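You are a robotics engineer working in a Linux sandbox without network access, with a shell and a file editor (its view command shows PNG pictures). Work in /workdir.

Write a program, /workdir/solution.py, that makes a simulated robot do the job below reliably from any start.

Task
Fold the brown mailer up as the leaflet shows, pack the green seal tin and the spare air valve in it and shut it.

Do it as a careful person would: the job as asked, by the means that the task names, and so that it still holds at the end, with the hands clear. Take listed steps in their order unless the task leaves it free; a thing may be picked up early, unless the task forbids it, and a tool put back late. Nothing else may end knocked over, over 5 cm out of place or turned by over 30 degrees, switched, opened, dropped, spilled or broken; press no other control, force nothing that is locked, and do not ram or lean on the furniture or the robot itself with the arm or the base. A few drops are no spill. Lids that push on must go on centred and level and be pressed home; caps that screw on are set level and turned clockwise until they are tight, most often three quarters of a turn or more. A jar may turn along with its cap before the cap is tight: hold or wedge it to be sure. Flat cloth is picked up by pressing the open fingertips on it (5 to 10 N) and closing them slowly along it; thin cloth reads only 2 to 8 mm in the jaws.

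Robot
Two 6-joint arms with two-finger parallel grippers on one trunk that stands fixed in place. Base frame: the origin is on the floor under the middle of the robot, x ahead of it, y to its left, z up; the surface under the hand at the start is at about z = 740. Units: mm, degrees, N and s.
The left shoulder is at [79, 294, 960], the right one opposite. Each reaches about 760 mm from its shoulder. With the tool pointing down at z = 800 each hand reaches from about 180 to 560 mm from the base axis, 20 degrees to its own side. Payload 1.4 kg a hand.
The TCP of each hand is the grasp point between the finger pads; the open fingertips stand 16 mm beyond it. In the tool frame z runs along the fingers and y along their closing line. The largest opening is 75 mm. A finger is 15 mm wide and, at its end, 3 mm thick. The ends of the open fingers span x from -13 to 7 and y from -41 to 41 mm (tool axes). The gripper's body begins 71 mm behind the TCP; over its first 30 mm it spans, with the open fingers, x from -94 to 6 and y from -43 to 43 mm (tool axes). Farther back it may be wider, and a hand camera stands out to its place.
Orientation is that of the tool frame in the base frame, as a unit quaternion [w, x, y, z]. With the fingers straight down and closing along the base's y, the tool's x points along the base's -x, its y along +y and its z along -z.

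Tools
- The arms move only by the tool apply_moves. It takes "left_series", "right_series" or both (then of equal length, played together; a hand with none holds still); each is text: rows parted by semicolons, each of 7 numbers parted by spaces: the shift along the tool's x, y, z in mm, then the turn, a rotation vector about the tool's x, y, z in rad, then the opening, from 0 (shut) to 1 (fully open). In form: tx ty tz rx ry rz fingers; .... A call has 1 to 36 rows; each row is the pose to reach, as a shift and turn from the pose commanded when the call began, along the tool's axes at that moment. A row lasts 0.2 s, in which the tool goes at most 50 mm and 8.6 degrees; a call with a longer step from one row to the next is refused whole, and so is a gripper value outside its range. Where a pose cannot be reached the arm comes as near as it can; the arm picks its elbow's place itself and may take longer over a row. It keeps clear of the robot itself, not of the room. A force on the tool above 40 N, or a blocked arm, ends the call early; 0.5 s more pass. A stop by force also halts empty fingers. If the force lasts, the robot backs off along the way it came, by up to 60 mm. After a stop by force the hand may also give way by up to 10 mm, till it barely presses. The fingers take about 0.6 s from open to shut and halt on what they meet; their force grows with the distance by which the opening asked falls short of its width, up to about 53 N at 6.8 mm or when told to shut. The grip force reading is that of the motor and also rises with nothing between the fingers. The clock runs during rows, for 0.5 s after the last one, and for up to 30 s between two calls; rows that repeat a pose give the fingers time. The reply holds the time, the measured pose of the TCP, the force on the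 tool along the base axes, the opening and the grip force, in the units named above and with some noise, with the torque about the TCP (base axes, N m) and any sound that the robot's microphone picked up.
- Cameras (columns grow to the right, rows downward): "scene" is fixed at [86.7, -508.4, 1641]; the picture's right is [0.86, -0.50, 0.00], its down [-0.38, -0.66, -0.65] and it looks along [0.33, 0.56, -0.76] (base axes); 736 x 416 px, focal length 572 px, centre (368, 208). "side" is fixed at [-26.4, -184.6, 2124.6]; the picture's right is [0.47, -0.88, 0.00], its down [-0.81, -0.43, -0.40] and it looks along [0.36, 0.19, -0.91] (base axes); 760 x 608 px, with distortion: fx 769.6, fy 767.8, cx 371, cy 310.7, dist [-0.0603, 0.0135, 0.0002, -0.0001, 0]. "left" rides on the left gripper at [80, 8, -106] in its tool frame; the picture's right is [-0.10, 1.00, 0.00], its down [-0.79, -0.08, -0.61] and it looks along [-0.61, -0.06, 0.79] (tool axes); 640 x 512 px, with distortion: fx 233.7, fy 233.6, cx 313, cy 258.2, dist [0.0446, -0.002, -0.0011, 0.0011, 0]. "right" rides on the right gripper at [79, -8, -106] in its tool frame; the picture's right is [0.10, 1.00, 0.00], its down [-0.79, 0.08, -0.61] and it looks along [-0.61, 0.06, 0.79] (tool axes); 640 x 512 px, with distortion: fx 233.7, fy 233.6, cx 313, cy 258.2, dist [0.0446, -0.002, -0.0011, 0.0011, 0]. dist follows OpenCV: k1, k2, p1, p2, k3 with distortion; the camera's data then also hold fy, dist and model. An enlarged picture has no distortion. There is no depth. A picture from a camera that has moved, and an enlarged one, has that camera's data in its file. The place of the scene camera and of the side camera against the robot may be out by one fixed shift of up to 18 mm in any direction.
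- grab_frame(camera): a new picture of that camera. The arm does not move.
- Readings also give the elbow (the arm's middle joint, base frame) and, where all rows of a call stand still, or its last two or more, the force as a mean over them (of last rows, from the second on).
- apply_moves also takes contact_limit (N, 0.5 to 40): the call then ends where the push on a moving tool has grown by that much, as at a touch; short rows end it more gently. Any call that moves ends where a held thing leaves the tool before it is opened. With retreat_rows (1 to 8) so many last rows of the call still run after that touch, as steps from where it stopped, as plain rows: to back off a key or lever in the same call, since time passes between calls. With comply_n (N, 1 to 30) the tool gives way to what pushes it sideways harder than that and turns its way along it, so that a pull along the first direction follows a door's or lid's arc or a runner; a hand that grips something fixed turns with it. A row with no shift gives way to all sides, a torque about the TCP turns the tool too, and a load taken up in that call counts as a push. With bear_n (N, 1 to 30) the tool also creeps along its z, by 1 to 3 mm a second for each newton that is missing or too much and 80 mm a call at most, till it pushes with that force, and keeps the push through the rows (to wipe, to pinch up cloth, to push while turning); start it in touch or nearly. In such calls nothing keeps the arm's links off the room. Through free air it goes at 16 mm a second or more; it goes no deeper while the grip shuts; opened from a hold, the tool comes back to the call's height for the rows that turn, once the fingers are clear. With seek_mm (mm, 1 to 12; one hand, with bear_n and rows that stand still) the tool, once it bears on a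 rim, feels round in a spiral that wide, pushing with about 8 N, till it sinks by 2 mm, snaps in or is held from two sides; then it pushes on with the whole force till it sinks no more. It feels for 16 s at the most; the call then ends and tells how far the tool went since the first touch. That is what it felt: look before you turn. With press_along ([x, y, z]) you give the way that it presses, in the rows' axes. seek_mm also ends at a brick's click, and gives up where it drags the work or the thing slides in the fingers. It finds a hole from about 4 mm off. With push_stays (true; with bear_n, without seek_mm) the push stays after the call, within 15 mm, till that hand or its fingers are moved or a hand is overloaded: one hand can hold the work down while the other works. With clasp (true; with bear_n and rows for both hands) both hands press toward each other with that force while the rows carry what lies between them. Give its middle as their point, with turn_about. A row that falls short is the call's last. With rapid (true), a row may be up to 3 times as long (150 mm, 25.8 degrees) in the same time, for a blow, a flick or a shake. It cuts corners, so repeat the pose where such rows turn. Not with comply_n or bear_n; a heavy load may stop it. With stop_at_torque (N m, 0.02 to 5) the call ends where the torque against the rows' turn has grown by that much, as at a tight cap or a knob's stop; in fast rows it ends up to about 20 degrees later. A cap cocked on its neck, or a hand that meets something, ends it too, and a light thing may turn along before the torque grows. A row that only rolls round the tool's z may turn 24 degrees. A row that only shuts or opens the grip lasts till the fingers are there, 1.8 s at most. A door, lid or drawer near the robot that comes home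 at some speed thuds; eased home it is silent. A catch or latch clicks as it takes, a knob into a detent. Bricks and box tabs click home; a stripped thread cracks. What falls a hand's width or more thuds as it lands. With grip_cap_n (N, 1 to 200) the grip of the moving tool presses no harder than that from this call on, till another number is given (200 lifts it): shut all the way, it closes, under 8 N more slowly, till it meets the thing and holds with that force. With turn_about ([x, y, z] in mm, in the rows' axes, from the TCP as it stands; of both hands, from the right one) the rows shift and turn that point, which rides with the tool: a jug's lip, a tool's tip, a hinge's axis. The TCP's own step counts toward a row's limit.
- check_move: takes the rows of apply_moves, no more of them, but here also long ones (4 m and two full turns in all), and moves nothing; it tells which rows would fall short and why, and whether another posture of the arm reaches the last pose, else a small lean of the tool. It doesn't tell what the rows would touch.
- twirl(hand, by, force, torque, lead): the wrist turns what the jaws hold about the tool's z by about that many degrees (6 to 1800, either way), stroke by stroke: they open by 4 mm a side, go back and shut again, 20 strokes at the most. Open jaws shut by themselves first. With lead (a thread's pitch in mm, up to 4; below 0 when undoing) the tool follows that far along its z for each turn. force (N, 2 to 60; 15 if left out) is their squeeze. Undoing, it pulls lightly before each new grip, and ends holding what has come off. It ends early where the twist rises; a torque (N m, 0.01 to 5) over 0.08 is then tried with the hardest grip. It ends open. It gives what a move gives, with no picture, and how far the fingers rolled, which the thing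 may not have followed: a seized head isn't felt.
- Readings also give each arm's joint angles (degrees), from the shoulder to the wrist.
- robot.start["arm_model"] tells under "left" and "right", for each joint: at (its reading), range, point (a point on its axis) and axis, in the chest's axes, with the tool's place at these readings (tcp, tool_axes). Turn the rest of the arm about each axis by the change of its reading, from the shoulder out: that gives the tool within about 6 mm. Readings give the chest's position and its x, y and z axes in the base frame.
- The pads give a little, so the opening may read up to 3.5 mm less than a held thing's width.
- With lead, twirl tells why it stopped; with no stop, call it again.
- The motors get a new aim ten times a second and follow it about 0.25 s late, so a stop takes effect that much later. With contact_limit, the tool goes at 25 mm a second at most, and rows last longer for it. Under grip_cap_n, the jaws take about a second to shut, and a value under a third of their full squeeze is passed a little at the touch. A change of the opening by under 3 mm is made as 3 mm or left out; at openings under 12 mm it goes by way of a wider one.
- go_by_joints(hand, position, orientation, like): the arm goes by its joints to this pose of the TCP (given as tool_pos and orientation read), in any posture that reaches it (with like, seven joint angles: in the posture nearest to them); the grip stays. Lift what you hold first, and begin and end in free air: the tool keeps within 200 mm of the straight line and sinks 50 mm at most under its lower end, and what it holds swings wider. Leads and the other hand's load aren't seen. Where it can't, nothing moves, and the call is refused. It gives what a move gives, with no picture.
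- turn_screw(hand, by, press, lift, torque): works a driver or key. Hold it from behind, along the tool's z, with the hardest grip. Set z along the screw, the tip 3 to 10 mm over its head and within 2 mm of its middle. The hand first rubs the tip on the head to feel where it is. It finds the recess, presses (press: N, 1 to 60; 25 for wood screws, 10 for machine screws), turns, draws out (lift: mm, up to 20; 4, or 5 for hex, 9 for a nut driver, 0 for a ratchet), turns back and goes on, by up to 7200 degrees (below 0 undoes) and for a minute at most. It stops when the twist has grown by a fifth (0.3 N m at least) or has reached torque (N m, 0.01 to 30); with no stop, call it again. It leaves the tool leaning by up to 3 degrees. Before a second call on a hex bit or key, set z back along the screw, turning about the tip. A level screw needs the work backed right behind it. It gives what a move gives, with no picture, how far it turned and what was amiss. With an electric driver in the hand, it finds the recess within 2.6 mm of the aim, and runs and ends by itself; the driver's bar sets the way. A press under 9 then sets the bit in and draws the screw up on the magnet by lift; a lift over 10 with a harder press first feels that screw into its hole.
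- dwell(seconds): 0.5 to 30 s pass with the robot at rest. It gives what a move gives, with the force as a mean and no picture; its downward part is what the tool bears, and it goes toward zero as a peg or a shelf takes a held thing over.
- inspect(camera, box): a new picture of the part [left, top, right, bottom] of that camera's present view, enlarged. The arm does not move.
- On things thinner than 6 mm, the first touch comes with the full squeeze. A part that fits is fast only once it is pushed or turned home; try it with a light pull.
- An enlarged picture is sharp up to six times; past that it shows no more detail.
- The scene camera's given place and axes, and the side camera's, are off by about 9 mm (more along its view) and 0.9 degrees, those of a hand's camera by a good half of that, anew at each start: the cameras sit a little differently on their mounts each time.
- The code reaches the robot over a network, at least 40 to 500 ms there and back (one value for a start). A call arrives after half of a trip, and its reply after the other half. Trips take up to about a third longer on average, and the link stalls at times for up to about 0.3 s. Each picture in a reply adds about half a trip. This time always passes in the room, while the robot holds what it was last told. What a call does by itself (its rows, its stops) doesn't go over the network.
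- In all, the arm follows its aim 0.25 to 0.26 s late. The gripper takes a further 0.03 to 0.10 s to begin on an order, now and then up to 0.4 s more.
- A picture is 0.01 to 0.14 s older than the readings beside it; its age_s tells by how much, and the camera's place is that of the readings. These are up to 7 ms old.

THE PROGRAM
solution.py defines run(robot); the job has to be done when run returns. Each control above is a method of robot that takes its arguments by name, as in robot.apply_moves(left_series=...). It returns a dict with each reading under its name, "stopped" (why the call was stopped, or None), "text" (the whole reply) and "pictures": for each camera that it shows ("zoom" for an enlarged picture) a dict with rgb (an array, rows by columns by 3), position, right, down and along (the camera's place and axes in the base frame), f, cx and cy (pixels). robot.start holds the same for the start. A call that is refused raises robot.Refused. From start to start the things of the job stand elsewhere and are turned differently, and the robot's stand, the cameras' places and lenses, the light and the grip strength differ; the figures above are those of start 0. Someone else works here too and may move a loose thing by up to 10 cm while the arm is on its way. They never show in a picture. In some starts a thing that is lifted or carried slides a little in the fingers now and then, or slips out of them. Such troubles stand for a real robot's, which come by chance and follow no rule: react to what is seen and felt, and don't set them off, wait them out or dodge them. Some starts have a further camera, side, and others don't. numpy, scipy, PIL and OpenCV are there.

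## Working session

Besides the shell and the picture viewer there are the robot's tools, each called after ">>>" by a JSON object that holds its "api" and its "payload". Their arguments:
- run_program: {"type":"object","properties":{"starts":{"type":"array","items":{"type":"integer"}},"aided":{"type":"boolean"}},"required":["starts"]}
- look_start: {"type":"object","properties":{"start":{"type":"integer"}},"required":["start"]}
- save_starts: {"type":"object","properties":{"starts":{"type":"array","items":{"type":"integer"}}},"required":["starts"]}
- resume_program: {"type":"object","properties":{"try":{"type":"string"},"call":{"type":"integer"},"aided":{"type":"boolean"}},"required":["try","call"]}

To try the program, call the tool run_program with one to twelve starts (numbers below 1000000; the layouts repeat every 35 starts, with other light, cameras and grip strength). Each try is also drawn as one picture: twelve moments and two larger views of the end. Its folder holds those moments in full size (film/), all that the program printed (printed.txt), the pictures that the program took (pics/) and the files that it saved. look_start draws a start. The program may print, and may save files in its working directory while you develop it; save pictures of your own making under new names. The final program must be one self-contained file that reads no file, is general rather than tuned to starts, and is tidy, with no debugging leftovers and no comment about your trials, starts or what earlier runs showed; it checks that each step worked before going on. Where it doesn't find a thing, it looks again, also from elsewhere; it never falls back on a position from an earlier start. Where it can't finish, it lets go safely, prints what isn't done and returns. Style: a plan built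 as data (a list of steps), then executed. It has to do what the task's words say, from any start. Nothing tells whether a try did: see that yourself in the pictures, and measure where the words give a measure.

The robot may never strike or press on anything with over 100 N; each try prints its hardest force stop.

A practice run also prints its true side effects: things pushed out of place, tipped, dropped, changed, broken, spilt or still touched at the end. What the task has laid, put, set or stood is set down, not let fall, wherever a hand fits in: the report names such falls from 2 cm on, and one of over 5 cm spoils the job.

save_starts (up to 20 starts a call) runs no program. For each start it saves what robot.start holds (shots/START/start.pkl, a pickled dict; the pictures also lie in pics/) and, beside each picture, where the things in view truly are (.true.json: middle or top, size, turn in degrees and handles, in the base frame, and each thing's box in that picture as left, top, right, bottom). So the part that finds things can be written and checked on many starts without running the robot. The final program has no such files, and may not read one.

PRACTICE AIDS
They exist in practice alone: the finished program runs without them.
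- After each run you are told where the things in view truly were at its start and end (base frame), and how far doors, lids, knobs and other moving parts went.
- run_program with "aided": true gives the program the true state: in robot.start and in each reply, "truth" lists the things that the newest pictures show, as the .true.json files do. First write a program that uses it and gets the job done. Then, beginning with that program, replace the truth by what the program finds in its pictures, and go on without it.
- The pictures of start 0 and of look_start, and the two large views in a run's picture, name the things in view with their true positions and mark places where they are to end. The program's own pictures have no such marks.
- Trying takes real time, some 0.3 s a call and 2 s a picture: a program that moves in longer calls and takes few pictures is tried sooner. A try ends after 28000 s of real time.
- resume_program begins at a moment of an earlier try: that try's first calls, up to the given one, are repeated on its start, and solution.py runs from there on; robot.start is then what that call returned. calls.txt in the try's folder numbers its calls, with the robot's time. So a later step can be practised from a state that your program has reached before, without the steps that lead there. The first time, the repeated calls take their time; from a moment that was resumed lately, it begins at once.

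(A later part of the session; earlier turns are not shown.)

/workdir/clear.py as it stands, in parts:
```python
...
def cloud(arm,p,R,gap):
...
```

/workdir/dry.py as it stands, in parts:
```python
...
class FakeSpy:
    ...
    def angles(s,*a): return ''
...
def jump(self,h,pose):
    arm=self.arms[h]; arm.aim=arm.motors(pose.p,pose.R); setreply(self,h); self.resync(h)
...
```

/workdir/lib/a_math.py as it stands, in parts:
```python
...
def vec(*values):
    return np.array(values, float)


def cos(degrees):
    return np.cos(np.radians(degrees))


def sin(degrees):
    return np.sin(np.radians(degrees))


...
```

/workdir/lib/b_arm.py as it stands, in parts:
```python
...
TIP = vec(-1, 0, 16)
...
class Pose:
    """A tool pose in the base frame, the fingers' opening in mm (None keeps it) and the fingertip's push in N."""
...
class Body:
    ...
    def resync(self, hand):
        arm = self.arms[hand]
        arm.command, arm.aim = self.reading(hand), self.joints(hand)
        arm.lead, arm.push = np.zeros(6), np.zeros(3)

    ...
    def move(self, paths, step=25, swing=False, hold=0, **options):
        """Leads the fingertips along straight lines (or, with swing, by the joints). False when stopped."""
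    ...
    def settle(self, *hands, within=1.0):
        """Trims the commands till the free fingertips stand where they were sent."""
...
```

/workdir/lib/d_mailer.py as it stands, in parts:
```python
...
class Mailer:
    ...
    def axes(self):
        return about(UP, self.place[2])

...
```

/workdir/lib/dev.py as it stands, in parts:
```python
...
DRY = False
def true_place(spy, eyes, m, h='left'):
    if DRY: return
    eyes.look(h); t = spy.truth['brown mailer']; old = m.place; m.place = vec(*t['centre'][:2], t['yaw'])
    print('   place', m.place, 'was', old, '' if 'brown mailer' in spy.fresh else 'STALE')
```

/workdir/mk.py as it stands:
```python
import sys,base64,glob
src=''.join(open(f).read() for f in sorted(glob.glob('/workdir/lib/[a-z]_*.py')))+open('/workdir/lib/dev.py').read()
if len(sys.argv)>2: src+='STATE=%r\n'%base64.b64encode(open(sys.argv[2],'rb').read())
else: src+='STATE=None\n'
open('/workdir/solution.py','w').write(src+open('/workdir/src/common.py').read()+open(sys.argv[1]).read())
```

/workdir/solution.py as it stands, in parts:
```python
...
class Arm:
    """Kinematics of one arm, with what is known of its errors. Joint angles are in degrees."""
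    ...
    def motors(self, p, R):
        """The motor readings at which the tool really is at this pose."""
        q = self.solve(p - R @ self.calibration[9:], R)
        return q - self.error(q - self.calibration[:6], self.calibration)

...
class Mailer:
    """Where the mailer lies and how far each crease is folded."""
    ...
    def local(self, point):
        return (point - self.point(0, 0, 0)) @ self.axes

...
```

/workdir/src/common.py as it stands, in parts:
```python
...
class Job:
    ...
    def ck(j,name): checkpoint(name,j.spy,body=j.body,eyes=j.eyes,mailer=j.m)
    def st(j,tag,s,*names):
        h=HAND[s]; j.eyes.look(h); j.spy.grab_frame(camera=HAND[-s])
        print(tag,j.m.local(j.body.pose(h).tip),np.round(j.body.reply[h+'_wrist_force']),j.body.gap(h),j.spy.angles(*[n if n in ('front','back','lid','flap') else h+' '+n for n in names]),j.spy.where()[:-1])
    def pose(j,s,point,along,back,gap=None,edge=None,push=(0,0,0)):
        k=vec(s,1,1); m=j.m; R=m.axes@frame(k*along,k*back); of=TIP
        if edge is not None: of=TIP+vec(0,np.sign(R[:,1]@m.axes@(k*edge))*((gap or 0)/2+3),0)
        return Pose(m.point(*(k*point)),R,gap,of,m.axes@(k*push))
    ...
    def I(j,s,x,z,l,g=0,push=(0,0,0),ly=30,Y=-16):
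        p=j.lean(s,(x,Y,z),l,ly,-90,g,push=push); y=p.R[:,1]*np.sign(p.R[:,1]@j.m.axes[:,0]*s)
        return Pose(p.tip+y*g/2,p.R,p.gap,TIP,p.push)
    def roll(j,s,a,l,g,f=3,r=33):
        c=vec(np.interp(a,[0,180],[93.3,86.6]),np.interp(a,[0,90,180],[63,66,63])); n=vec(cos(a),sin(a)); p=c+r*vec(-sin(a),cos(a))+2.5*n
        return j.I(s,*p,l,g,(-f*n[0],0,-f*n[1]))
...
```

View /workdir/v/s.png

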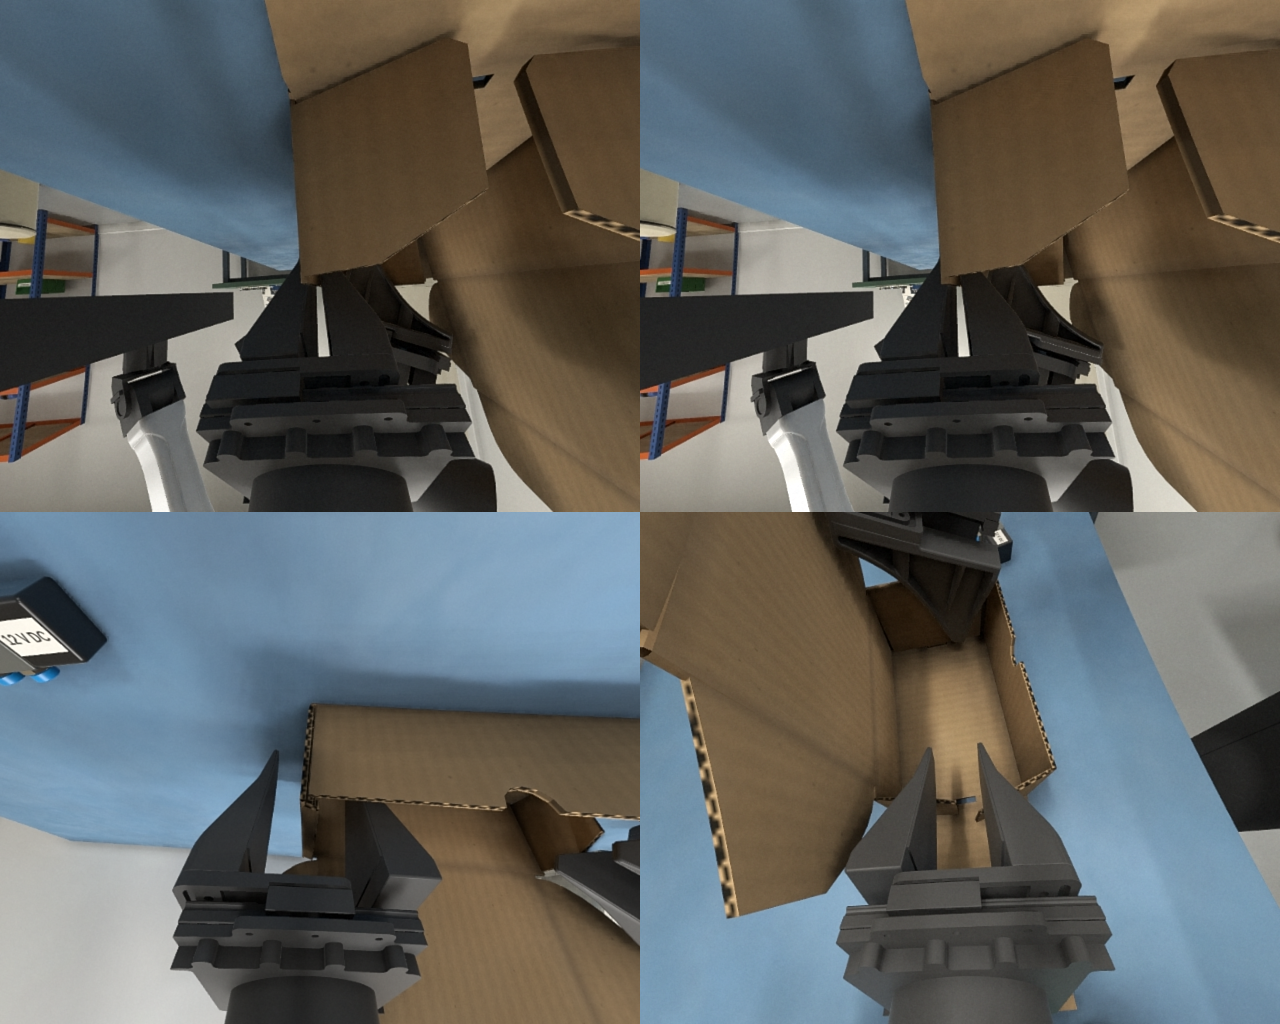

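```bash
cd /workdir; cat > src/x22.py <<'E'
def run(robot):
    j=Job(robot); b,m,spy=j.body,j.m,j.spy; s=1; h='right'; I=lambda *a,**k: j.I(s,*a,**k); roll=lambda *a: j.roll(s,*a)
    b.reply=robot.start; b.resync(h); b.arms[h].opening=44/75; spy.calls=194
    def go(tag,p,**k):
        for _ in range(2):
            if b.move({h:p},**k): break
        j.st(tag,s,*N); spy.inspect(camera='left',box=[215,90,335,186])
    true_place(spy,j.eyes,m); spy.inspect(camera='left',box=[215,90,335,186])
    go('away',[I(60,20,0,50,ly=20,Y=-8)],step=5)
    go('up',[I(60,90,0,50,ly=20,Y=-8)],step=10)
    go('over',[I(90,90,0,0,ly=20,Y=-8)],step=10,hold=2)
    for f in (3,8,15): go(f,[I(88,66,0,0,(0,0,-f),ly=20,Y=-8)],step=3,hold=2)
    go('up',[I(88,90,0,0,ly=20,Y=-8)],step=10)
E
python3 mk.py src/x22.py runs/061_start17/ck_rails.pkl
```

```text
(no output)
```

>>> {"api": "resume_program", "payload": {"try": "061_start17", "call": 194, "aided": true}}

```text
start 17: the program ran to its end; ended at 354 s after 30 calls; force stops 0; side effects: parcel left front ear is still touched; parcel left back ear is still touched; picture: runs/064_start17/film.png
truly, at the start (base frame, mm): brown mailer middle [478.0, 32.0, 741.0], turned -171.0 degrees; green seal tin middle [373.0, 213.0, 748.0], turned -3.0 degrees; brown mailer inside top [479.0, 28.0, 743.0], turned -171.0 degrees; spare air valve middle [382.0, -257.0, 749.0], turned 108.0 degrees; brown mailer right front ear middle [355.0, 95.0, 741.0], turned to -0.0 degrees (shut 90.0, open 0.0); brown mailer right lid wing middle [400.0, -144.0, 741.0], turned to 0.0 degrees (shut 90.0, open 0.0); brown mailer right back ear middle [379.0, -64.0, 741.0], turned to 0.0 degrees (shut 90.0, open 0.0); brown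 mailer front wall middle [466.0, 113.0, 741.0], turned to 0.0 degrees (shut 90.0, open 0.0); brown mailer right inner wall middle [290.0, 3.0, 741.0], turned to -0.0 degrees (shut 90.0, open 0.0); brown mailer right wall top middle [322.0, 8.0, 741.0], turned to -0.0 degrees (shut 90.0, open 0.0); brown mailer right outer wall middle [356.0, 13.0, 741.0], turned to -0.0 degrees (shut 90.0, open 0.0); brown mailer lid middle [503.0, -128.0, 741.0], turned to -0.0 degrees (shut 90.0, open 0.0); brown mailer back wall middle [491.0, -49.0, 741.0], turned to -0.0 degrees (shut 90.0, open 0.0); brown mailer tuck flap middle [515.0, -204.0, 741.0], turned to -0.0 degrees (shut 90.0, open 0.0); brown mailer left front ear middle [577.0, 129.0, 741.0], turned to -0.0 degrees (shut 90.0, open 0.0); brown mailer left outer wall middle [601.0, 51.0, 741.0], turned to -0.0 degrees (shut 90.0, open 0.0)
truly, at the end (base frame, mm): brown mailer middle [450.0, -41.0, 742.0], turned -83.0 degrees; green seal tin middle [373.0, 213.0, 748.0], turned -3.0 degrees; brown mailer inside top [454.0, -41.0, 743.0], turned -83.0 degrees; spare air valve middle [377.0, -266.0, 749.0], turned 105.0 degrees; brown mailer left front ear middle [404.0, 52.0, 773.0], turned to 70.0 degrees (shut 90.0, open 0.0); brown mailer left back ear middle [467.0, 56.0, 770.0], turned to 80.2 degrees (shut 90.0, open 0.0); brown mailer right wall top middle [462.0, -136.0, 805.0], turned to 59.6 degrees (shut 90.0, open 0.0); brown mailer right inner wall middle [458.0, -109.0, 789.0], turned to 70.9 degrees (shut 90.0, open 0.0); brown mailer left lid wing middle [486.0, 69.0, 852.0], turned to 1.2 degrees (shut 90.0, open 0.0); brown mailer right front ear middle [429.0, -135.0, 773.0], turned to 88.5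 degrees (shut 90.0, open 0.0); brown mailer left outer wall middle [435.0, 82.0, 742.0], turned to 0.2 degrees (shut 90.0, open 0.0); brown mailer right outer wall middle [462.0, -136.0, 772.0], turned to 85.1 degrees (shut 90.0, open 0.0); brown mailer right lid wing middle [512.0, -138.0, 853.0], turned to 0.2 degrees (shut 90.0, open 0.0); brown mailer right back ear middle [489.0, -127.0, 770.0], turned to 89.2 degrees (shut 90.0, open 0.0); brown mailer left wall top middle [430.0, 116.0, 742.0], turned to 0.9 degrees (shut 90.0, open 0.0); brown mailer back wall middle [500.0, -35.0, 772.0], turned to 91.5 degrees (shut 90.0, open 0.0)
truly, parts that move: brown mailer right front ear turns from 90 (shut) to 0 (open) degrees: -0 at the start, -0 to 89.8 on the way, 88.5 at the end; brown mailer right lid wing turns from 90 (shut) to 0 (open) degrees: 0 at the start, 0 to 0.2 on the way, 0.2 at the end; brown mailer right back ear turns from 90 (shut) to 0 (open) degrees: 0 at the start, 0 to 89.8 on the way, 89.2 at the end; brown mailer front wall turns from 90 (shut) to 0 (open) degrees: 0 at the start, 0 to 85.3 on the way, 83.4 at the end; brown mailer right inner wall turns from 90 (shut) to 0 (open) degrees: -0 at the start, -0 to 110.1 on the way, 70.9 at the end; brown mailer right wall top turns from 90 (shut) to 0 (open) degrees: -0 at the start, -0 to 87.2 on the way, 59.6 at the end; brown mailer right outer wall turns from 90 (shut) to 0 (open) degrees: -0 at the start, -0 to 90.3 on the way, 85.1 at the end; brown mailer lid turns from 90 (shut) to 0 (open) degrees: -0 at the start, -0 to -0 on the way, -0 at the end
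   place [444. -38. -86.] was [436. -36. -90.] 
away [83.  -8.3 19.7] [-7. -4.  2.] 50.4 RO=87 RT=63 RI=80 back=91 RBE=89 RFE=89 front=84 [450.0, -41.0, 741.0] -83.
up [ 84.4 -11.   90.1] [ 1.  1. -4.] 50.4 RO=86 RT=62 RI=74 back=92 RBE=89 RFE=89 front=84? [450.0, -41.0, 742.0] -83.
over [ 92.  -14.7  87.7] [ 6.  3. -1.] 0.0 RO=85 RT=61 RI=72 back=92 RBE=89 RFE=89 front=84? [450.0, -41.0, 742.0] -83.
3 [ 90.2 -17.   62.3] [-0.  1. 10.] 0.0 RO=85 RT=62 RI=71 back=92? RBE=89 RFE=88 front=83 [450.0, -41.0, 741.0] -83.
8 [ 85.9 -17.8  55.3] [-4. -1.  4.] 0.0 RO=86 RT=61 RI=81 back=92? RBE=89 RFE=89 front=83 [450.0, -41.0, 741.0] -83.
15 [ 86.2 -21.9  48.6] [-1.  1.  4.] 0.0 RO=88 RT=59 RI=96 back=92? RBE=89 RFE=89 front=83 [450.0, -41.0, 741.0] -83.
up [ 86.  -11.1  90.2] [ 1.  1. -4.] 0.0 RO=85 RT=60 RI=72 back=92 RBE=89 RFE=88 front=83? [450.0, -41.0, 742.0] -83.
```

```bash
cd /workdir; ls runs/064_start17/pics/*zoom*.png; python3 - <<'E'
import cv2,numpy as np,glob
a=[cv2.resize(cv2.imread(f),(640,512)) for f in sorted(glob.glob('runs/064_start17/pics/*zoom*.png'))[:2]]
cv2.imwrite('v/s.png',cv2.convertScaleAbs(np.hstack(a),alpha=1.7))
E
```

```text
runs/064_start17/pics/239_zoom.png
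runs/064_start17/pics/243_zoom.png
runs/064_start17/pics/247_zoom.png
runs/064_start17/pics/251_zoom.png
runs/064_start17/pics/256_zoom.png
runs/064_start17/pics/260_zoom.png
runs/064_start17/pics/264_zoom.png
runs/064_start17/pics/268_zoom.png
```

View /workdir/v/s.png

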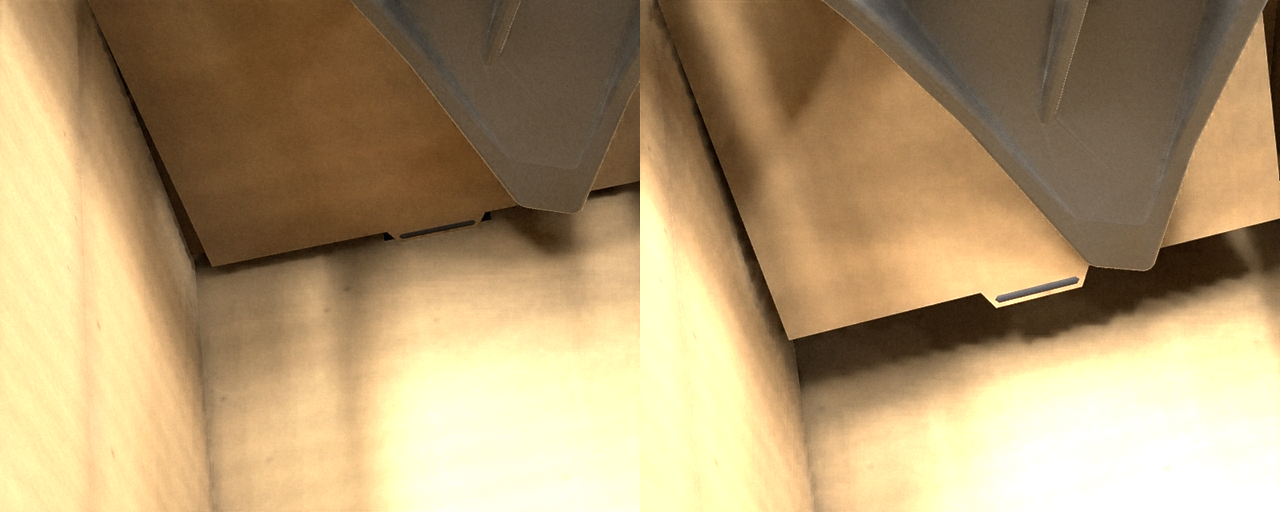

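```bash
cd /workdir; cat > src/x23.py <<'E'
def J(j,s,x,z,gap,push=(0,0,0),y=-22,l=8):
    p=j.pose(s,(x,y,z),(sin(l),0,-cos(l)),(1,0,0),gap,push=push); k=np.sign(p.R[:,1]@j.m.axes[:,1])
    return Pose(p.tip+p.R@vec(-8,-k*gap/2,0),p.R,gap,TIP,p.push)
def run(robot):
    j=Job(robot); b,m,spy=j.body,j.m,j.spy; s=1; h='right'
    if DRY: m.angles.update({'back':92,'front':83,'right outer':85,'right top':60,'right inner':72}); b.jump(h,j.I(s,88,90,0,0,ly=20,Y=-8))
    else: b.reply=robot.start; b.resync(h); b.arms[h].opening=0; spy.calls=224
    def go(tag,p,**k):
        for _ in range(2):
            if b.move({h:p},**k): break
        j.st(tag,s,*N)
    true_place(spy,j.eyes,m)
    b.move({h:J(j,s,55,95,46)},step=20,swing=True); b.move({h:J(j,s,55,60,46)},step=10); b.settle(h); j.ck('J')
    go('arc',[J(j,s,55,40,46),J(j,s,64,28,46,(1,0,-1)),J(j,s,76,21,46,(2,0,0))],step=4)
    go('front',[J(j,s,76,21,27,(2,1,0))],step=3,hold=2)
    go('push',[J(j,s,85,20,27,(5,1,0))],step=3,hold=2); spy.inspect(camera='left',box=[215,90,335,186])
    go('push',[J(j,s,85,20,27,(8,1,0))],step=3,hold=2)
    go('drag',[J(j,s,85,16,27,(8,1,-6))],step=3,hold=2); spy.inspect(camera='left',box=[215,90,335,186])
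    go('off',[J(j,s,70,20,40)],step=4,hold=2); spy.inspect(camera='left',box=[215,90,335,186])
E
python3 mk.py src/x23.py runs/061_start17/ck_rails.pkl; python3 dry.py 450 -41 -83; tail -1 runs/064_start17/calls.txt
```

```text
  DRY run 751 rlid -1 body-flap row 0
  DRY run 751 rlid 1 j5-flap row 3; rpanel 1 j5-flap
  DRY go 748 rlid -0 j5-flap row 12; rpanel -0 j5-flap
  DRY go 748 rlid -1 j5-flap row 3; rpanel -1 j5-flap
  DRY go 748 rlid -1 j5-flap row 1; rpanel -1 j5-flap
  DRY go 748 rlid -1 j5-flap row 0; rpanel -1 j5-flap
  DRY go 748 rlid -0 j5-flap row 1; rpanel -0 j5-flap
  DRY go 748 rlid -1 j5-flap row 0; rpanel -1 j5-flap
dry time 16.400000000000002
224 353.8 s inspect
```

```bash
cd /workdir; cat clear.py | head -60; python3 - <<'E'
import numpy as np
np.set_printoptions(precision=0,suppress=True)
from clear import *
G={'__name__':'sol'}; exec(compile(open('/workdir/solution.py').read(),'solution.py','exec'),G); globals().update({k:v for k,v in G.items() if k[0]!='_'})
class JJ(Job):
    def __init__(j): j.m=Mailer(450,-41,-83)
j=JJ(); arm=Arm('right'); p=J(j,1,85,20,27); q=arm.motors(p.p,p.R); print(q)
for k,v in cloud(arm,p.p,p.R,27).items(): L=np.array([j.m.local(x) for x in v]); print(k,L.min(0),L.max(0))
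E
```

```text
# development: point-cloud model of a hand and wrist, for clearances
import numpy as np
from scipy.spatial import cKDTree
def _box(x0,x1,y0,y1,z0,z1,s=6):
    g=np.meshgrid(*[np.linspace(a,b,max(2,int(abs(b-a)/s)+1)) for a,b in ((x0,x1),(y0,y1),(z0,z1))],indexing='ij')
    P=np.stack(g,-1); m=np.ones(P.shape[:3],bool); m[1:-1,1:-1,1:-1]=False; return P[m]
def _cyl(a,b,r,s=7):
    a,b=np.array(a,float),np.array(b,float); z=(b-a)/np.linalg.norm(b-a); x=np.cross(z,[.3,.5,.8]); x/=np.linalg.norm(x); y=np.cross(z,x)
    t=np.linspace(0,2*np.pi,int(6.3*r/s),endpoint=False); ring=np.cos(t)[:,None]*x+np.sin(t)[:,None]*y
    return np.concatenate([a+f*(b-a)+r*ring for f in np.linspace(0,1,int(np.linalg.norm(b-a)/s)+2)]+[c+k*r*ring for c in (a,b) for k in (.3,.65)])
def finger(gap,side):
    P=[]
    for z in np.arange(16,-49,-2.5):
        x0=np.interp(-z,[-16,-14,-3,16,32,41,45],[-8,-10,-20,-40,-60,-80,-100]); th=np.interp(-z,[-16,11,29,48],[3,6.4,14,21])
        for x in np.linspace(x0,7,max(3,int((7-x0)/4))):
            P+= [(x,side*gap/2,z),(x,side*(gap/2+th*np.interp(x,[x0,min(x0+25,-1)],[.5 if z<0 else 1,1])),z)]
    return np.array(P)
def parts(hand,gap):
    cy=8 if hand=='left' else -8
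    w=35+gap/2
    return {'finger':np.r_[finger(gap,1),finger(gap,-1)],'carriage':_box(-100,7,-w,w,-48,-60),'body':_box(-100,6,-43,43,-60,-85),
      'motor':_cyl((-44,0,-85),(-44,0,-195),29),'camera':np.r_[_box(64,96,cy-16,cy+16,-106,-138),_cyl((0,cy,-80),(70,cy,-122),6)]}
_cache={}
def cloud(arm,p,R,gap):
    key=(arm.hand,round(gap))
    if key not in _cache: _cache[key]=parts(arm.hand,gap)
    out={k:p+v@R.T for k,v in _cache[key].items()}
    q=arm.solve(p,R); pts,_=arm.chain(q)
    o=np.array([np.cos(np.radians(q[0])),np.sin(np.radians(q[0])),0]); ac=np.array([-o[1],o[0],0])
    lean=np.radians(q[1]+q[2]+q[3]); x=o*np.cos(lean)-np.array([0,0,1])*np.sin(lean)
    out['j5']=_cyl(pts[3]-30*x,pts[3]-85*x,30); out['j4']=_cyl(pts[2]-35*ac,pts[2]+35*ac,32); out['fore']=_cyl(pts[1],pts[2],33,12)
    return out
def nearest(A,B):
    best=(1e9,)
    for ka,a in A.items():
        t=cKDTree(a)
        for kb,b in B.items():
            if np.linalg.norm(a.mean(0)-b.mean(0))>350: continue
            d=t.query(b,distance_upper_bound=min(best[0],200))[0].min()
            if d<best[0]: best=(d,ka,kb)
    return best
[ 34.6  48.9  85.   49.9  -7.1 -62.2]
finger [-29.7 -69.4  17.9] [85.  -1.6 81.9]
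carriage [-31.5 -84.   68.5] [76.1 13.  95.3]
body [-35.  -78.5  80.4] [ 73.4   7.5 119.9]
motor [-23.5 -64.4 108.9] [ 49.1  -6.6 225.9]
camera [ 61.2 -43.5 109.5] [156.2 -11.5 184.9]
j5 [-56.8 -23.  157.9] [ 21.8  53.6 221.1]
j4 [-38.9 -75.7 235.4] [ 52.7  13.2 299.2]
fore [ -23.3 -245.8  238.7] [138.  -10.3 421.8]
```

```bash
cd /workdir; sed -i 's/(sin(l),0,-cos(l)),(1,0,0),gap,push=push)/(sin(l),sin(3),-cos(l)),(1,0,0),gap,push=push)/; s/y=-22,l=8/y=-26,l=8/; s/,27,(/,23,(/g; s/,46)/,42)/g; s/,46,(/,42,(/g' src/x23.py; python3 mk.py src/x23.py runs/061_start17/ck_rails.pkl; python3 dry.py 450 -41 -83
```

```text
  DRY run 751 rlid -1 body-flap row 0
  DRY go 748 rpanel 5 carriage-front
  DRY go 748 rlid 1 j5-flap row 3; rpanel 1 j5-flap
  DRY go 748 rlid 1 j5-flap row 3; rpanel 1 j5-flap
  DRY go 748 rlid 1 j5-flap row 0; rpanel 1 j5-flap
  DRY go 748 rlid 1 j5-flap row 1; rpanel 1 j5-flap
  DRY go 748 rlid 3 j5-flap row 0; rpanel 3 carriage-front
dry time 16.400000000000002
```

>>> {"api": "resume_program", "payload": {"try": "064_start17", "call": 224, "aided": true}}

```text
start 17: the program ran to its end; ended at 384 s after 28 calls; force stops 0; side effects: parcel right inner is still touched; parcel left back ear is still touched; picture: runs/065_start17/film.png
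truly, at the start (base frame, mm): brown mailer middle [478.0, 32.0, 741.0], turned -171.0 degrees; green seal tin middle [373.0, 213.0, 748.0], turned -3.0 degrees; brown mailer inside top [479.0, 28.0, 743.0], turned -171.0 degrees; spare air valve middle [382.0, -257.0, 749.0], turned 108.0 degrees; brown mailer right front ear middle [355.0, 95.0, 741.0], turned to -0.0 degrees (shut 90.0, open 0.0); brown mailer right lid wing middle [400.0, -144.0, 741.0], turned to 0.0 degrees (shut 90.0, open 0.0); brown mailer right back ear middle [379.0, -64.0, 741.0], turned to 0.0 degrees (shut 90.0, open 0.0); brown mailer front wall middle [466.0, 113.0, 741.0], turned to 0.0 degrees (shut 90.0, open 0.0); brown mailer right inner wall middle [290.0, 3.0, 741.0], turned to -0.0 degrees (shut 90.0, open 0.0); brown mailer right wall top middle [322.0, 8.0, 741.0], turned to -0.0 degrees (shut 90.0, open 0.0); brown mailer right outer wall middle [356.0, 13.0, 741.0], turned to -0.0 degrees (shut 90.0, open 0.0); brown mailer lid middle [503.0, -128.0, 741.0], turned to -0.0 degrees (shut 90.0, open 0.0); brown mailer back wall middle [491.0, -49.0, 741.0], turned to -0.0 degrees (shut 90.0, open 0.0); brown mailer tuck flap middle [515.0, -204.0, 741.0], turned to -0.0 degrees (shut 90.0, open 0.0); brown mailer left front ear middle [577.0, 129.0, 741.0], turned to -0.0 degrees (shut 90.0, open 0.0); brown mailer left outer wall middle [601.0, 51.0, 741.0], turned to -0.0 degrees (shut 90.0, open 0.0)
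truly, at the end (base frame, mm): brown mailer middle [460.0, -44.0, 742.0], turned -77.0 degrees; green seal tin middle [373.0, 213.0, 748.0], turned -3.0 degrees; brown mailer inside top [464.0, -43.0, 743.0], turned -77.0 degrees; spare air valve middle [377.0, -266.0, 749.0], turned 105.0 degrees; brown mailer right front ear middle [448.0, -139.0, 773.0], turned to 89.1 degrees (shut 90.0, open 0.0); brown mailer left front ear middle [406.0, 44.0, 773.0], turned to 69.8 degrees (shut 90.0, open 0.0); brown mailer front wall middle [406.0, -56.0, 772.0], turned to 83.2 degrees (shut 90.0, open 0.0); brown mailer left back ear middle [467.0, 55.0, 770.0], turned to 75.7 degrees (shut 90.0, open 0.0); brown mailer right inner wall middle [476.0, -114.0, 782.0], turned to 80.7 degrees (shut 90.0, open 0.0); brown mailer left lid wing middle [486.0, 68.0, 852.0], turned to 0.4 degrees (shut 90.0, open 0.0); brown mailer right outer wall middle [481.0, -136.0, 772.0], turned to 88.0 degrees (shut 90.0, open 0.0); brown mailer right wall top middle [480.0, -134.0, 804.0], turned to 65.3 degrees (shut 90.0, open 0.0); brown mailer left outer wall middle [433.0, 77.0, 742.0], turned to 0.1 degrees (shut 90.0, open 0.0); brown mailer left wall top middle [426.0, 110.0, 742.0], turned to 0.9 degrees (shut 90.0, open 0.0); brown mailer back wall middle [509.0, -33.0, 772.0], turned to 91.4 degrees (shut 90.0, open 0.0); brown mailer lid middle [508.0, -33.0, 852.0], turned to -1.1 degrees (shut 90.0, open 0.0)
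truly, parts that move: brown mailer right front ear turns from 90 (shut) to 0 (open) degrees: -0 at the start, -0 to 89.7 on the way, 89.1 at the end; brown mailer right lid wing turns from 90 (shut) to 0 (open) degrees: 0 at the start, 0 to 0.2 on the way, 0.2 at the end; brown mailer right back ear turns from 90 (shut) to 0 (open) degrees: 0 at the start, 0 to 89.7 on the way, 89.4 at the end; brown mailer front wall turns from 90 (shut) to 0 (open) degrees: 0 at the start, 0 to 86.3 on the way, 83.2 at the end; brown mailer right inner wall turns from 90 (shut) to 0 (open) degrees: -0 at the start, -0 to 114.6 on the way, 80.7 at the end; brown mailer right wall top turns from 90 (shut) to 0 (open) degrees: -0 at the start, -0 to 69.5 on the way, 65.3 at the end; brown mailer right outer wall turns from 90 (shut) to 0 (open) degrees: -0 at the start, -0 to 90.2 on the way, 88 at the end; brown mailer lid turns from 90 (shut) to 0 (open) degrees: -0 at the start, -5.2 to -0 on the way, -1.1 at the end
   place [450. -41. -83.] was [436. -36. -90.] 
CHECKPOINT J call 231
arc [ 66.3 -45.5  23.6] [ 6.  6. -2.] 42.0 RO=89 RT=52 RI=107 back=92 RBE=89? RFE=89 front=84 [450.0, -41.0, 741.0] -83.
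front [ 69.1 -38.2  25.8] [-6. -0.  2.] 23.2 RO=88 RT=56 RI=102 back=92 RBE=89? RFE=89 front=86 [454.0, -42.0, 741.0] -81.
push [ 81.7 -35.8  23.6] [ 5.  6. -3.] 23.0 RO=90 RT=63 RI=111 back=91 RBE=90 RFE=90 front=86 [456.0, -43.0, 742.0] -80.
push [ 86.9 -35.6  25. ] [-3.  1. -1.] 23.0 RO=90 RT=66 RI=114 back=91 RBE=90 RFE=90 front=86 [457.0, -43.0, 742.0] -79.
drag [ 89.4 -40.2  14.2] [-4. -0.  2.] 23.0 RO=90 RT=66 RI=114 back=91 RBE=90 RFE=90 front=85 [459.0, -44.0, 742.0] -78.
off [ 60.  -43.1  25.8] [ 2.  2. -3.] 40.0 RO=88 RT=65 RI=81 back=91 RBE=89 RFE=89 front=83 [460.0, -44.0, 742.0] -77.
```

```bash
cd /workdir; cat > src/x22.py <<'E'
def run(robot):
    j=Job(robot); b,m,spy=j.body,j.m,j.spy; s=1; h='right'; I=lambda *a,**k: j.I(s,*a,**k); roll=lambda *a: j.roll(s,*a)
    def go(tag,p,**k):
        for _ in range(2):
            if b.move({h:p},**k): break
        j.st(tag,s,*N); print('      grip',b.reply['right_grip_force'])
    true_place(spy,j.eyes,m); P=lambda z,f=0,g=0: I(90,z,0,g,(0,0,-f),ly=20,Y=-4)
    go('up',[I(80,28,0,22,ly=20,Y=-4)],step=3)
    go('shut',[P(28)],step=3,hold=3); j.ck('shut')
    go('cap',[P(28)],step=3,hold=3,grip_cap_n=12)
    for z,f in ((26,10),(24,18),(20,24),(16,28)): go(f,[P(z,f)],step=2,hold=1)
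    go('open',[I(72,22,0,36,ly=20,Y=-8)],step=5,hold=3,grip_cap_n=200)
E
python3 mk.py src/x22.py runs/062_start17/ck_a.pkl
```

```text
(no output)
```

>>> {"api": "resume_program", "payload": {"try": "062_start17", "call": 188, "aided": true}}

```text
start 17: the program ran to its end; ended at 346 s after 25 calls; force stops 0; side effects: parcel left front ear is still touched; parcel flap is still touched; parcel left back ear is still touched; picture: runs/066_start17/film.png
truly, at the start (base frame, mm): brown mailer middle [478.0, 32.0, 741.0], turned -171.0 degrees; green seal tin middle [373.0, 213.0, 748.0], turned -3.0 degrees; brown mailer inside top [479.0, 28.0, 743.0], turned -171.0 degrees; spare air valve middle [382.0, -257.0, 749.0], turned 108.0 degrees; brown mailer right front ear middle [355.0, 95.0, 741.0], turned to -0.0 degrees (shut 90.0, open 0.0); brown mailer right lid wing middle [400.0, -144.0, 741.0], turned to 0.0 degrees (shut 90.0, open 0.0); brown mailer right back ear middle [379.0, -64.0, 741.0], turned to 0.0 degrees (shut 90.0, open 0.0); brown mailer front wall middle [466.0, 113.0, 741.0], turned to 0.0 degrees (shut 90.0, open 0.0); brown mailer right inner wall middle [290.0, 3.0, 741.0], turned to -0.0 degrees (shut 90.0, open 0.0); brown mailer right wall top middle [322.0, 8.0, 741.0], turned to -0.0 degrees (shut 90.0, open 0.0); brown mailer right outer wall middle [356.0, 13.0, 741.0], turned to -0.0 degrees (shut 90.0, open 0.0); brown mailer lid middle [503.0, -128.0, 741.0], turned to -0.0 degrees (shut 90.0, open 0.0); brown mailer back wall middle [491.0, -49.0, 741.0], turned to -0.0 degrees (shut 90.0, open 0.0); brown mailer tuck flap middle [515.0, -204.0, 741.0], turned to -0.0 degrees (shut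 90.0, open 0.0); brown mailer left front ear middle [577.0, 129.0, 741.0], turned to -0.0 degrees (shut 90.0, open 0.0); brown mailer left outer wall middle [601.0, 51.0, 741.0], turned to -0.0 degrees (shut 90.0, open 0.0)
truly, at the end (base frame, mm): brown mailer middle [444.0, -39.0, 742.0], turned -88.0 degrees; green seal tin middle [373.0, 213.0, 748.0], turned -3.0 degrees; brown mailer inside top [448.0, -38.0, 743.0], turned -88.0 degrees; spare air valve middle [377.0, -266.0, 749.0], turned 105.0 degrees; brown mailer right front ear middle [418.0, -130.0, 771.0], turned to 89.4 degrees (shut 90.0, open 0.0); brown mailer right outer wall middle [447.0, -132.0, 772.0], turned to 89.6 degrees (shut 90.0, open 0.0); brown mailer right inner wall middle [447.0, -125.0, 774.0], turned to 97.4 degrees (shut 90.0, open 0.0); brown mailer right wall top middle [447.0, -129.0, 803.0], turned to 81.9 degrees (shut 90.0, open 0.0); brown mailer left back ear middle [469.0, 55.0, 770.0], turned to 83.1 degrees (shut 90.0, open 0.0); brown mailer left front ear middle [409.0, 57.0, 771.0], turned to 70.7 degrees (shut 90.0, open 0.0); brown mailer right back ear middle [476.0, -128.0, 770.0], turned to 89.5 degrees (shut 90.0, open 0.0); brown mailer left lid wing middle [493.0, 68.0, 852.0], turned to 1.2 degrees (shut 90.0, open 0.0); brown mailer left outer wall middle [439.0, 85.0, 742.0], turned to 0.8 degrees (shut 90.0, open 0.0); brown mailer front wall middle [392.0, -41.0, 772.0], turned to 88.3 degrees (shut 90.0, open 0.0); brown mailer back wall middle [495.0, -37.0, 772.0], turned to 91.3 degrees (shut 90.0, open 0.0); brown mailer lid middle [497.0, -37.0, 852.0], turned to -4.5 degrees (shut 90.0, open 0.0)
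truly, parts that move: brown mailer right front ear turns from 90 (shut) to 0 (open) degrees: -0 at the start, -0 to 89.8 on the way, 89.4 at the end; brown mailer right lid wing turns from 90 (shut) to 0 (open) degrees: 0 at the start, 0 to 0.2 on the way, 0.2 at the end; brown mailer right back ear turns from 90 (shut) to 0 (open) degrees: 0 at the start, 0 to 89.7 on the way, 89.5 at the end; brown mailer front wall turns from 90 (shut) to 0 (open) degrees: 0 at the start, 0 to 88.3 on the way, 88.3 at the end; brown mailer right inner wall turns from 90 (shut) to 0 (open) degrees: -0 at the start, -0 to 110.6 on the way, 97.4 at the end; brown mailer right wall top turns from 90 (shut) to 0 (open) degrees: -0 at the start, -0 to 82.6 on the way, 81.9 at the end; brown mailer right outer wall turns from 90 (shut) to 0 (open) degrees: -0 at the start, -0 to 90.3 on the way, 89.6 at the end; brown mailer lid turns from 90 (shut) to 0 (open) degrees: -0 at the start, -8.4 to -0 on the way, -4.5 at the end
   place [440. -38. -89.] was [436. -36. -90.] 
up [88.8 -6.4 26.7] [ 2.  3. -5.] 22.2 RO=89 RT=81 RI=82 back=91 RFE=89 front=83 [445.0, -40.0, 743.0] -86.
      grip 0.4
shut [92.  -8.2 27.6] [-0. -0. -1.] 8.6 RO=90 RT=70 RI=110 back=91 RBE=90 RFE=90 front=84 [445.0, -39.0, 743.0] -87.
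      grip 60.0
CHECKPOINT shut call 195
cap [92.1 -8.4 27.4] [1. 1. 1.] 9.0 RO=90 RT=70 RI=110 back=91 RBE=90 RFE=90 front=84 [445.0, -39.0, 743.0] -87.
      grip 14.4
10 [93.2 -9.7 20.8] [-3. -0. 19.] 9.0 RO=90 RT=72 RI=108 back=91 RBE=90 RFE=90 front=84 [445.0, -39.0, 741.0] -87.
      grip 14.5
   HEAR 202 heard: click
18 [ 94.  -11.1  11.6] [-2. -1. 20.] 9.6 RO=90 RT=82 RI=98 back=91 RBE=90 RFE=90 front=88 [445.0, -39.0, 741.0] -87.
      grip 12.9
24 [ 95.9 -13.8   1.6] [ 1.  1. 19.] 9.4 RO=90 RT=83 RI=98 back=91 RBE=90 RFE=90 front=88 [445.0, -39.0, 741.0] -87.
      grip 12.7
28 [ 97.1 -16.9  -4.1] [ 2.  1. 27.] 9.2 RO=90 RT=83 RI=98 back=91 RBE=90 RFE=90 front=88 [445.0, -39.0, 741.0] -87.
      grip 10.5
open [ 95.2 -16.6  18.5] [ 6.  3. -2.] 35.6 RO=90 RT=82 RI=97 back=91 RBE=90 RFE=89 front=88 [444.0, -39.0, 742.0] -88.
      grip 0.1
```

```bash
cd /workdir; python3 - <<'E'
import json,glob,pickle
for n in range(35):
    T={}
    for f in glob.glob(f'shots/{n}/pics/*.true.json'):
        for t in json.load(open(f))['things']: T[t['name']]=t
    l=T.get('leaflet',{}); g=lambda k:(tuple(int(v) for v in T[k]['centre'][:2])+(int(T[k]['yaw']),)) if k in T else None
    extra=[k for k in T if not k.startswith('brown') and k not in('leaflet','green seal tin','spare air valve')]
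    print(n,'side' if glob.glob(f'shots/{n}/pics/*side.png') else '    ',g('brown mailer'),'tin',g('green seal tin'),'valve',g('spare air valve'),'leaf',g('leaflet'),l.get('size'),extra or '')
E
```

```text
0 side (429, 30, -123) tin (399, 383, 162) valve (586, -223, 81) leaf (645, 404, -76) [420.0, 193.0, 265.0] 
1 side (463, 10, -89) tin (416, 336, -95) valve (572, -295, 50) leaf None None 
2 side (374, 7, -99) tin (331, 299, -179) valve (314, -303, 92) leaf None None 
3 side (447, -25, -82) tin (506, 349, 11) valve (421, -317, 23) leaf None None 
4 side (363, 24, -116) tin (402, 334, 90) valve (393, -202, 169) leaf None None 
5 side (429, -55, -80) tin (387, 261, 145) valve (538, -284, 16) leaf None None 
6 side (385, 5, -42) tin (461, 377, -12) valve (457, -215, 40) leaf None None 
7 side (457, -72, -95) tin (393, 269, 175) valve (323, -233, 28) leaf None None 
8 side (367, -88, -74) tin (231, 227, -59) valve (278, -334, -161) leaf None None 
9 side (471, 15, -128) tin (407, 452, 66) valve (476, -233, -9) leaf None None 
10 side (517, 24, 73) tin (496, 315, -101) valve (716, -259, -33) leaf None None 
11 side (380, 34, -6) tin (268, 343, -163) valve (412, -256, 95) leaf None None 
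12 side (520, 1, 47) tin (412, 335, -68) valve (388, -264, -17) leaf (642, 448, -87) [420.0, 193.0, 265.0] 
13 side (457, -48, -74) tin (434, 250, 112) valve (337, -290, -144) leaf None None 
14 side (387, -119, -116) tin (337, 240, -3) valve (399, -327, -96) leaf None None 
15 side (469, 28, -122) tin (503, 329, 103) valve (429, -306, 146) leaf None None 
16 side (403, -91, -87) tin (362, 218, -40) valve (377, -400, -174) leaf None None 
17 side (478, 32, -171) tin (373, 213, -3) valve (382, -257, 108) leaf None None 
18 side (490, -124, 119) tin (311, 140, -163) valve (452, -477, -10) leaf None None 
19 side (422, -174, -24) tin (275, 237, -75) valve (301, -398, 10) leaf None None 
20 side (322, 16, 44) tin (316, 313, -160) valve (352, -162, 10) leaf (536, 449, -81) [420.0, 193.0, 265.0] 
21 side (329, 74, -108) tin (417, 387, -47) valve (565, -144, 9) leaf (626, 452, -84) [420.0, 193.0, 265.0] 
22 side (489, 186, 13) tin (543, 441, 146) valve (455, -147, 176) leaf None None 
23 side (352, 67, -2) tin (358, 433, 112) valve (497, -167, -153) leaf None None 
24 side (364, 32, 26) tin (476, 313, -151) valve (350, -280, -175) leaf None None 
25 side (519, 11, 59) tin (512, 458, 0) valve (598, -277, -143) leaf None None 
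26 side (412, -95, -125) tin (382, 186, 98) valve (428, -342, -18) leaf None None 
27 side (319, 9, -111) tin (302, 305, 34) valve (460, -228, 169) leaf None None 
28 side (399, 3, -129) tin (481, 292, -169) valve (271, -236, 94) leaf None None 
29 side (479, -64, 42) tin (459, 358, -131) valve (514, -292, -132) leaf None None 
30 side (440, 57, -81) tin (500, 421, -48) valve (576, -81, 7) leaf None None 
31 side (419, -37, 47) tin (404, 312, -4) valve (396, -347, 24) leaf None None 
32 side (468, 74, -65) tin (494, 482, -166) valve (664, -114, -169) leaf None None 
33 side (404, 35, -115) tin (362, 298, 155) valve (414, -302, -6) leaf None None 
34 side (275, 27, -107) tin (394, 297, 74) valve (466, -250, 15) leaf (588, 402, -90) [420.0, 193.0, 265.0] 
```

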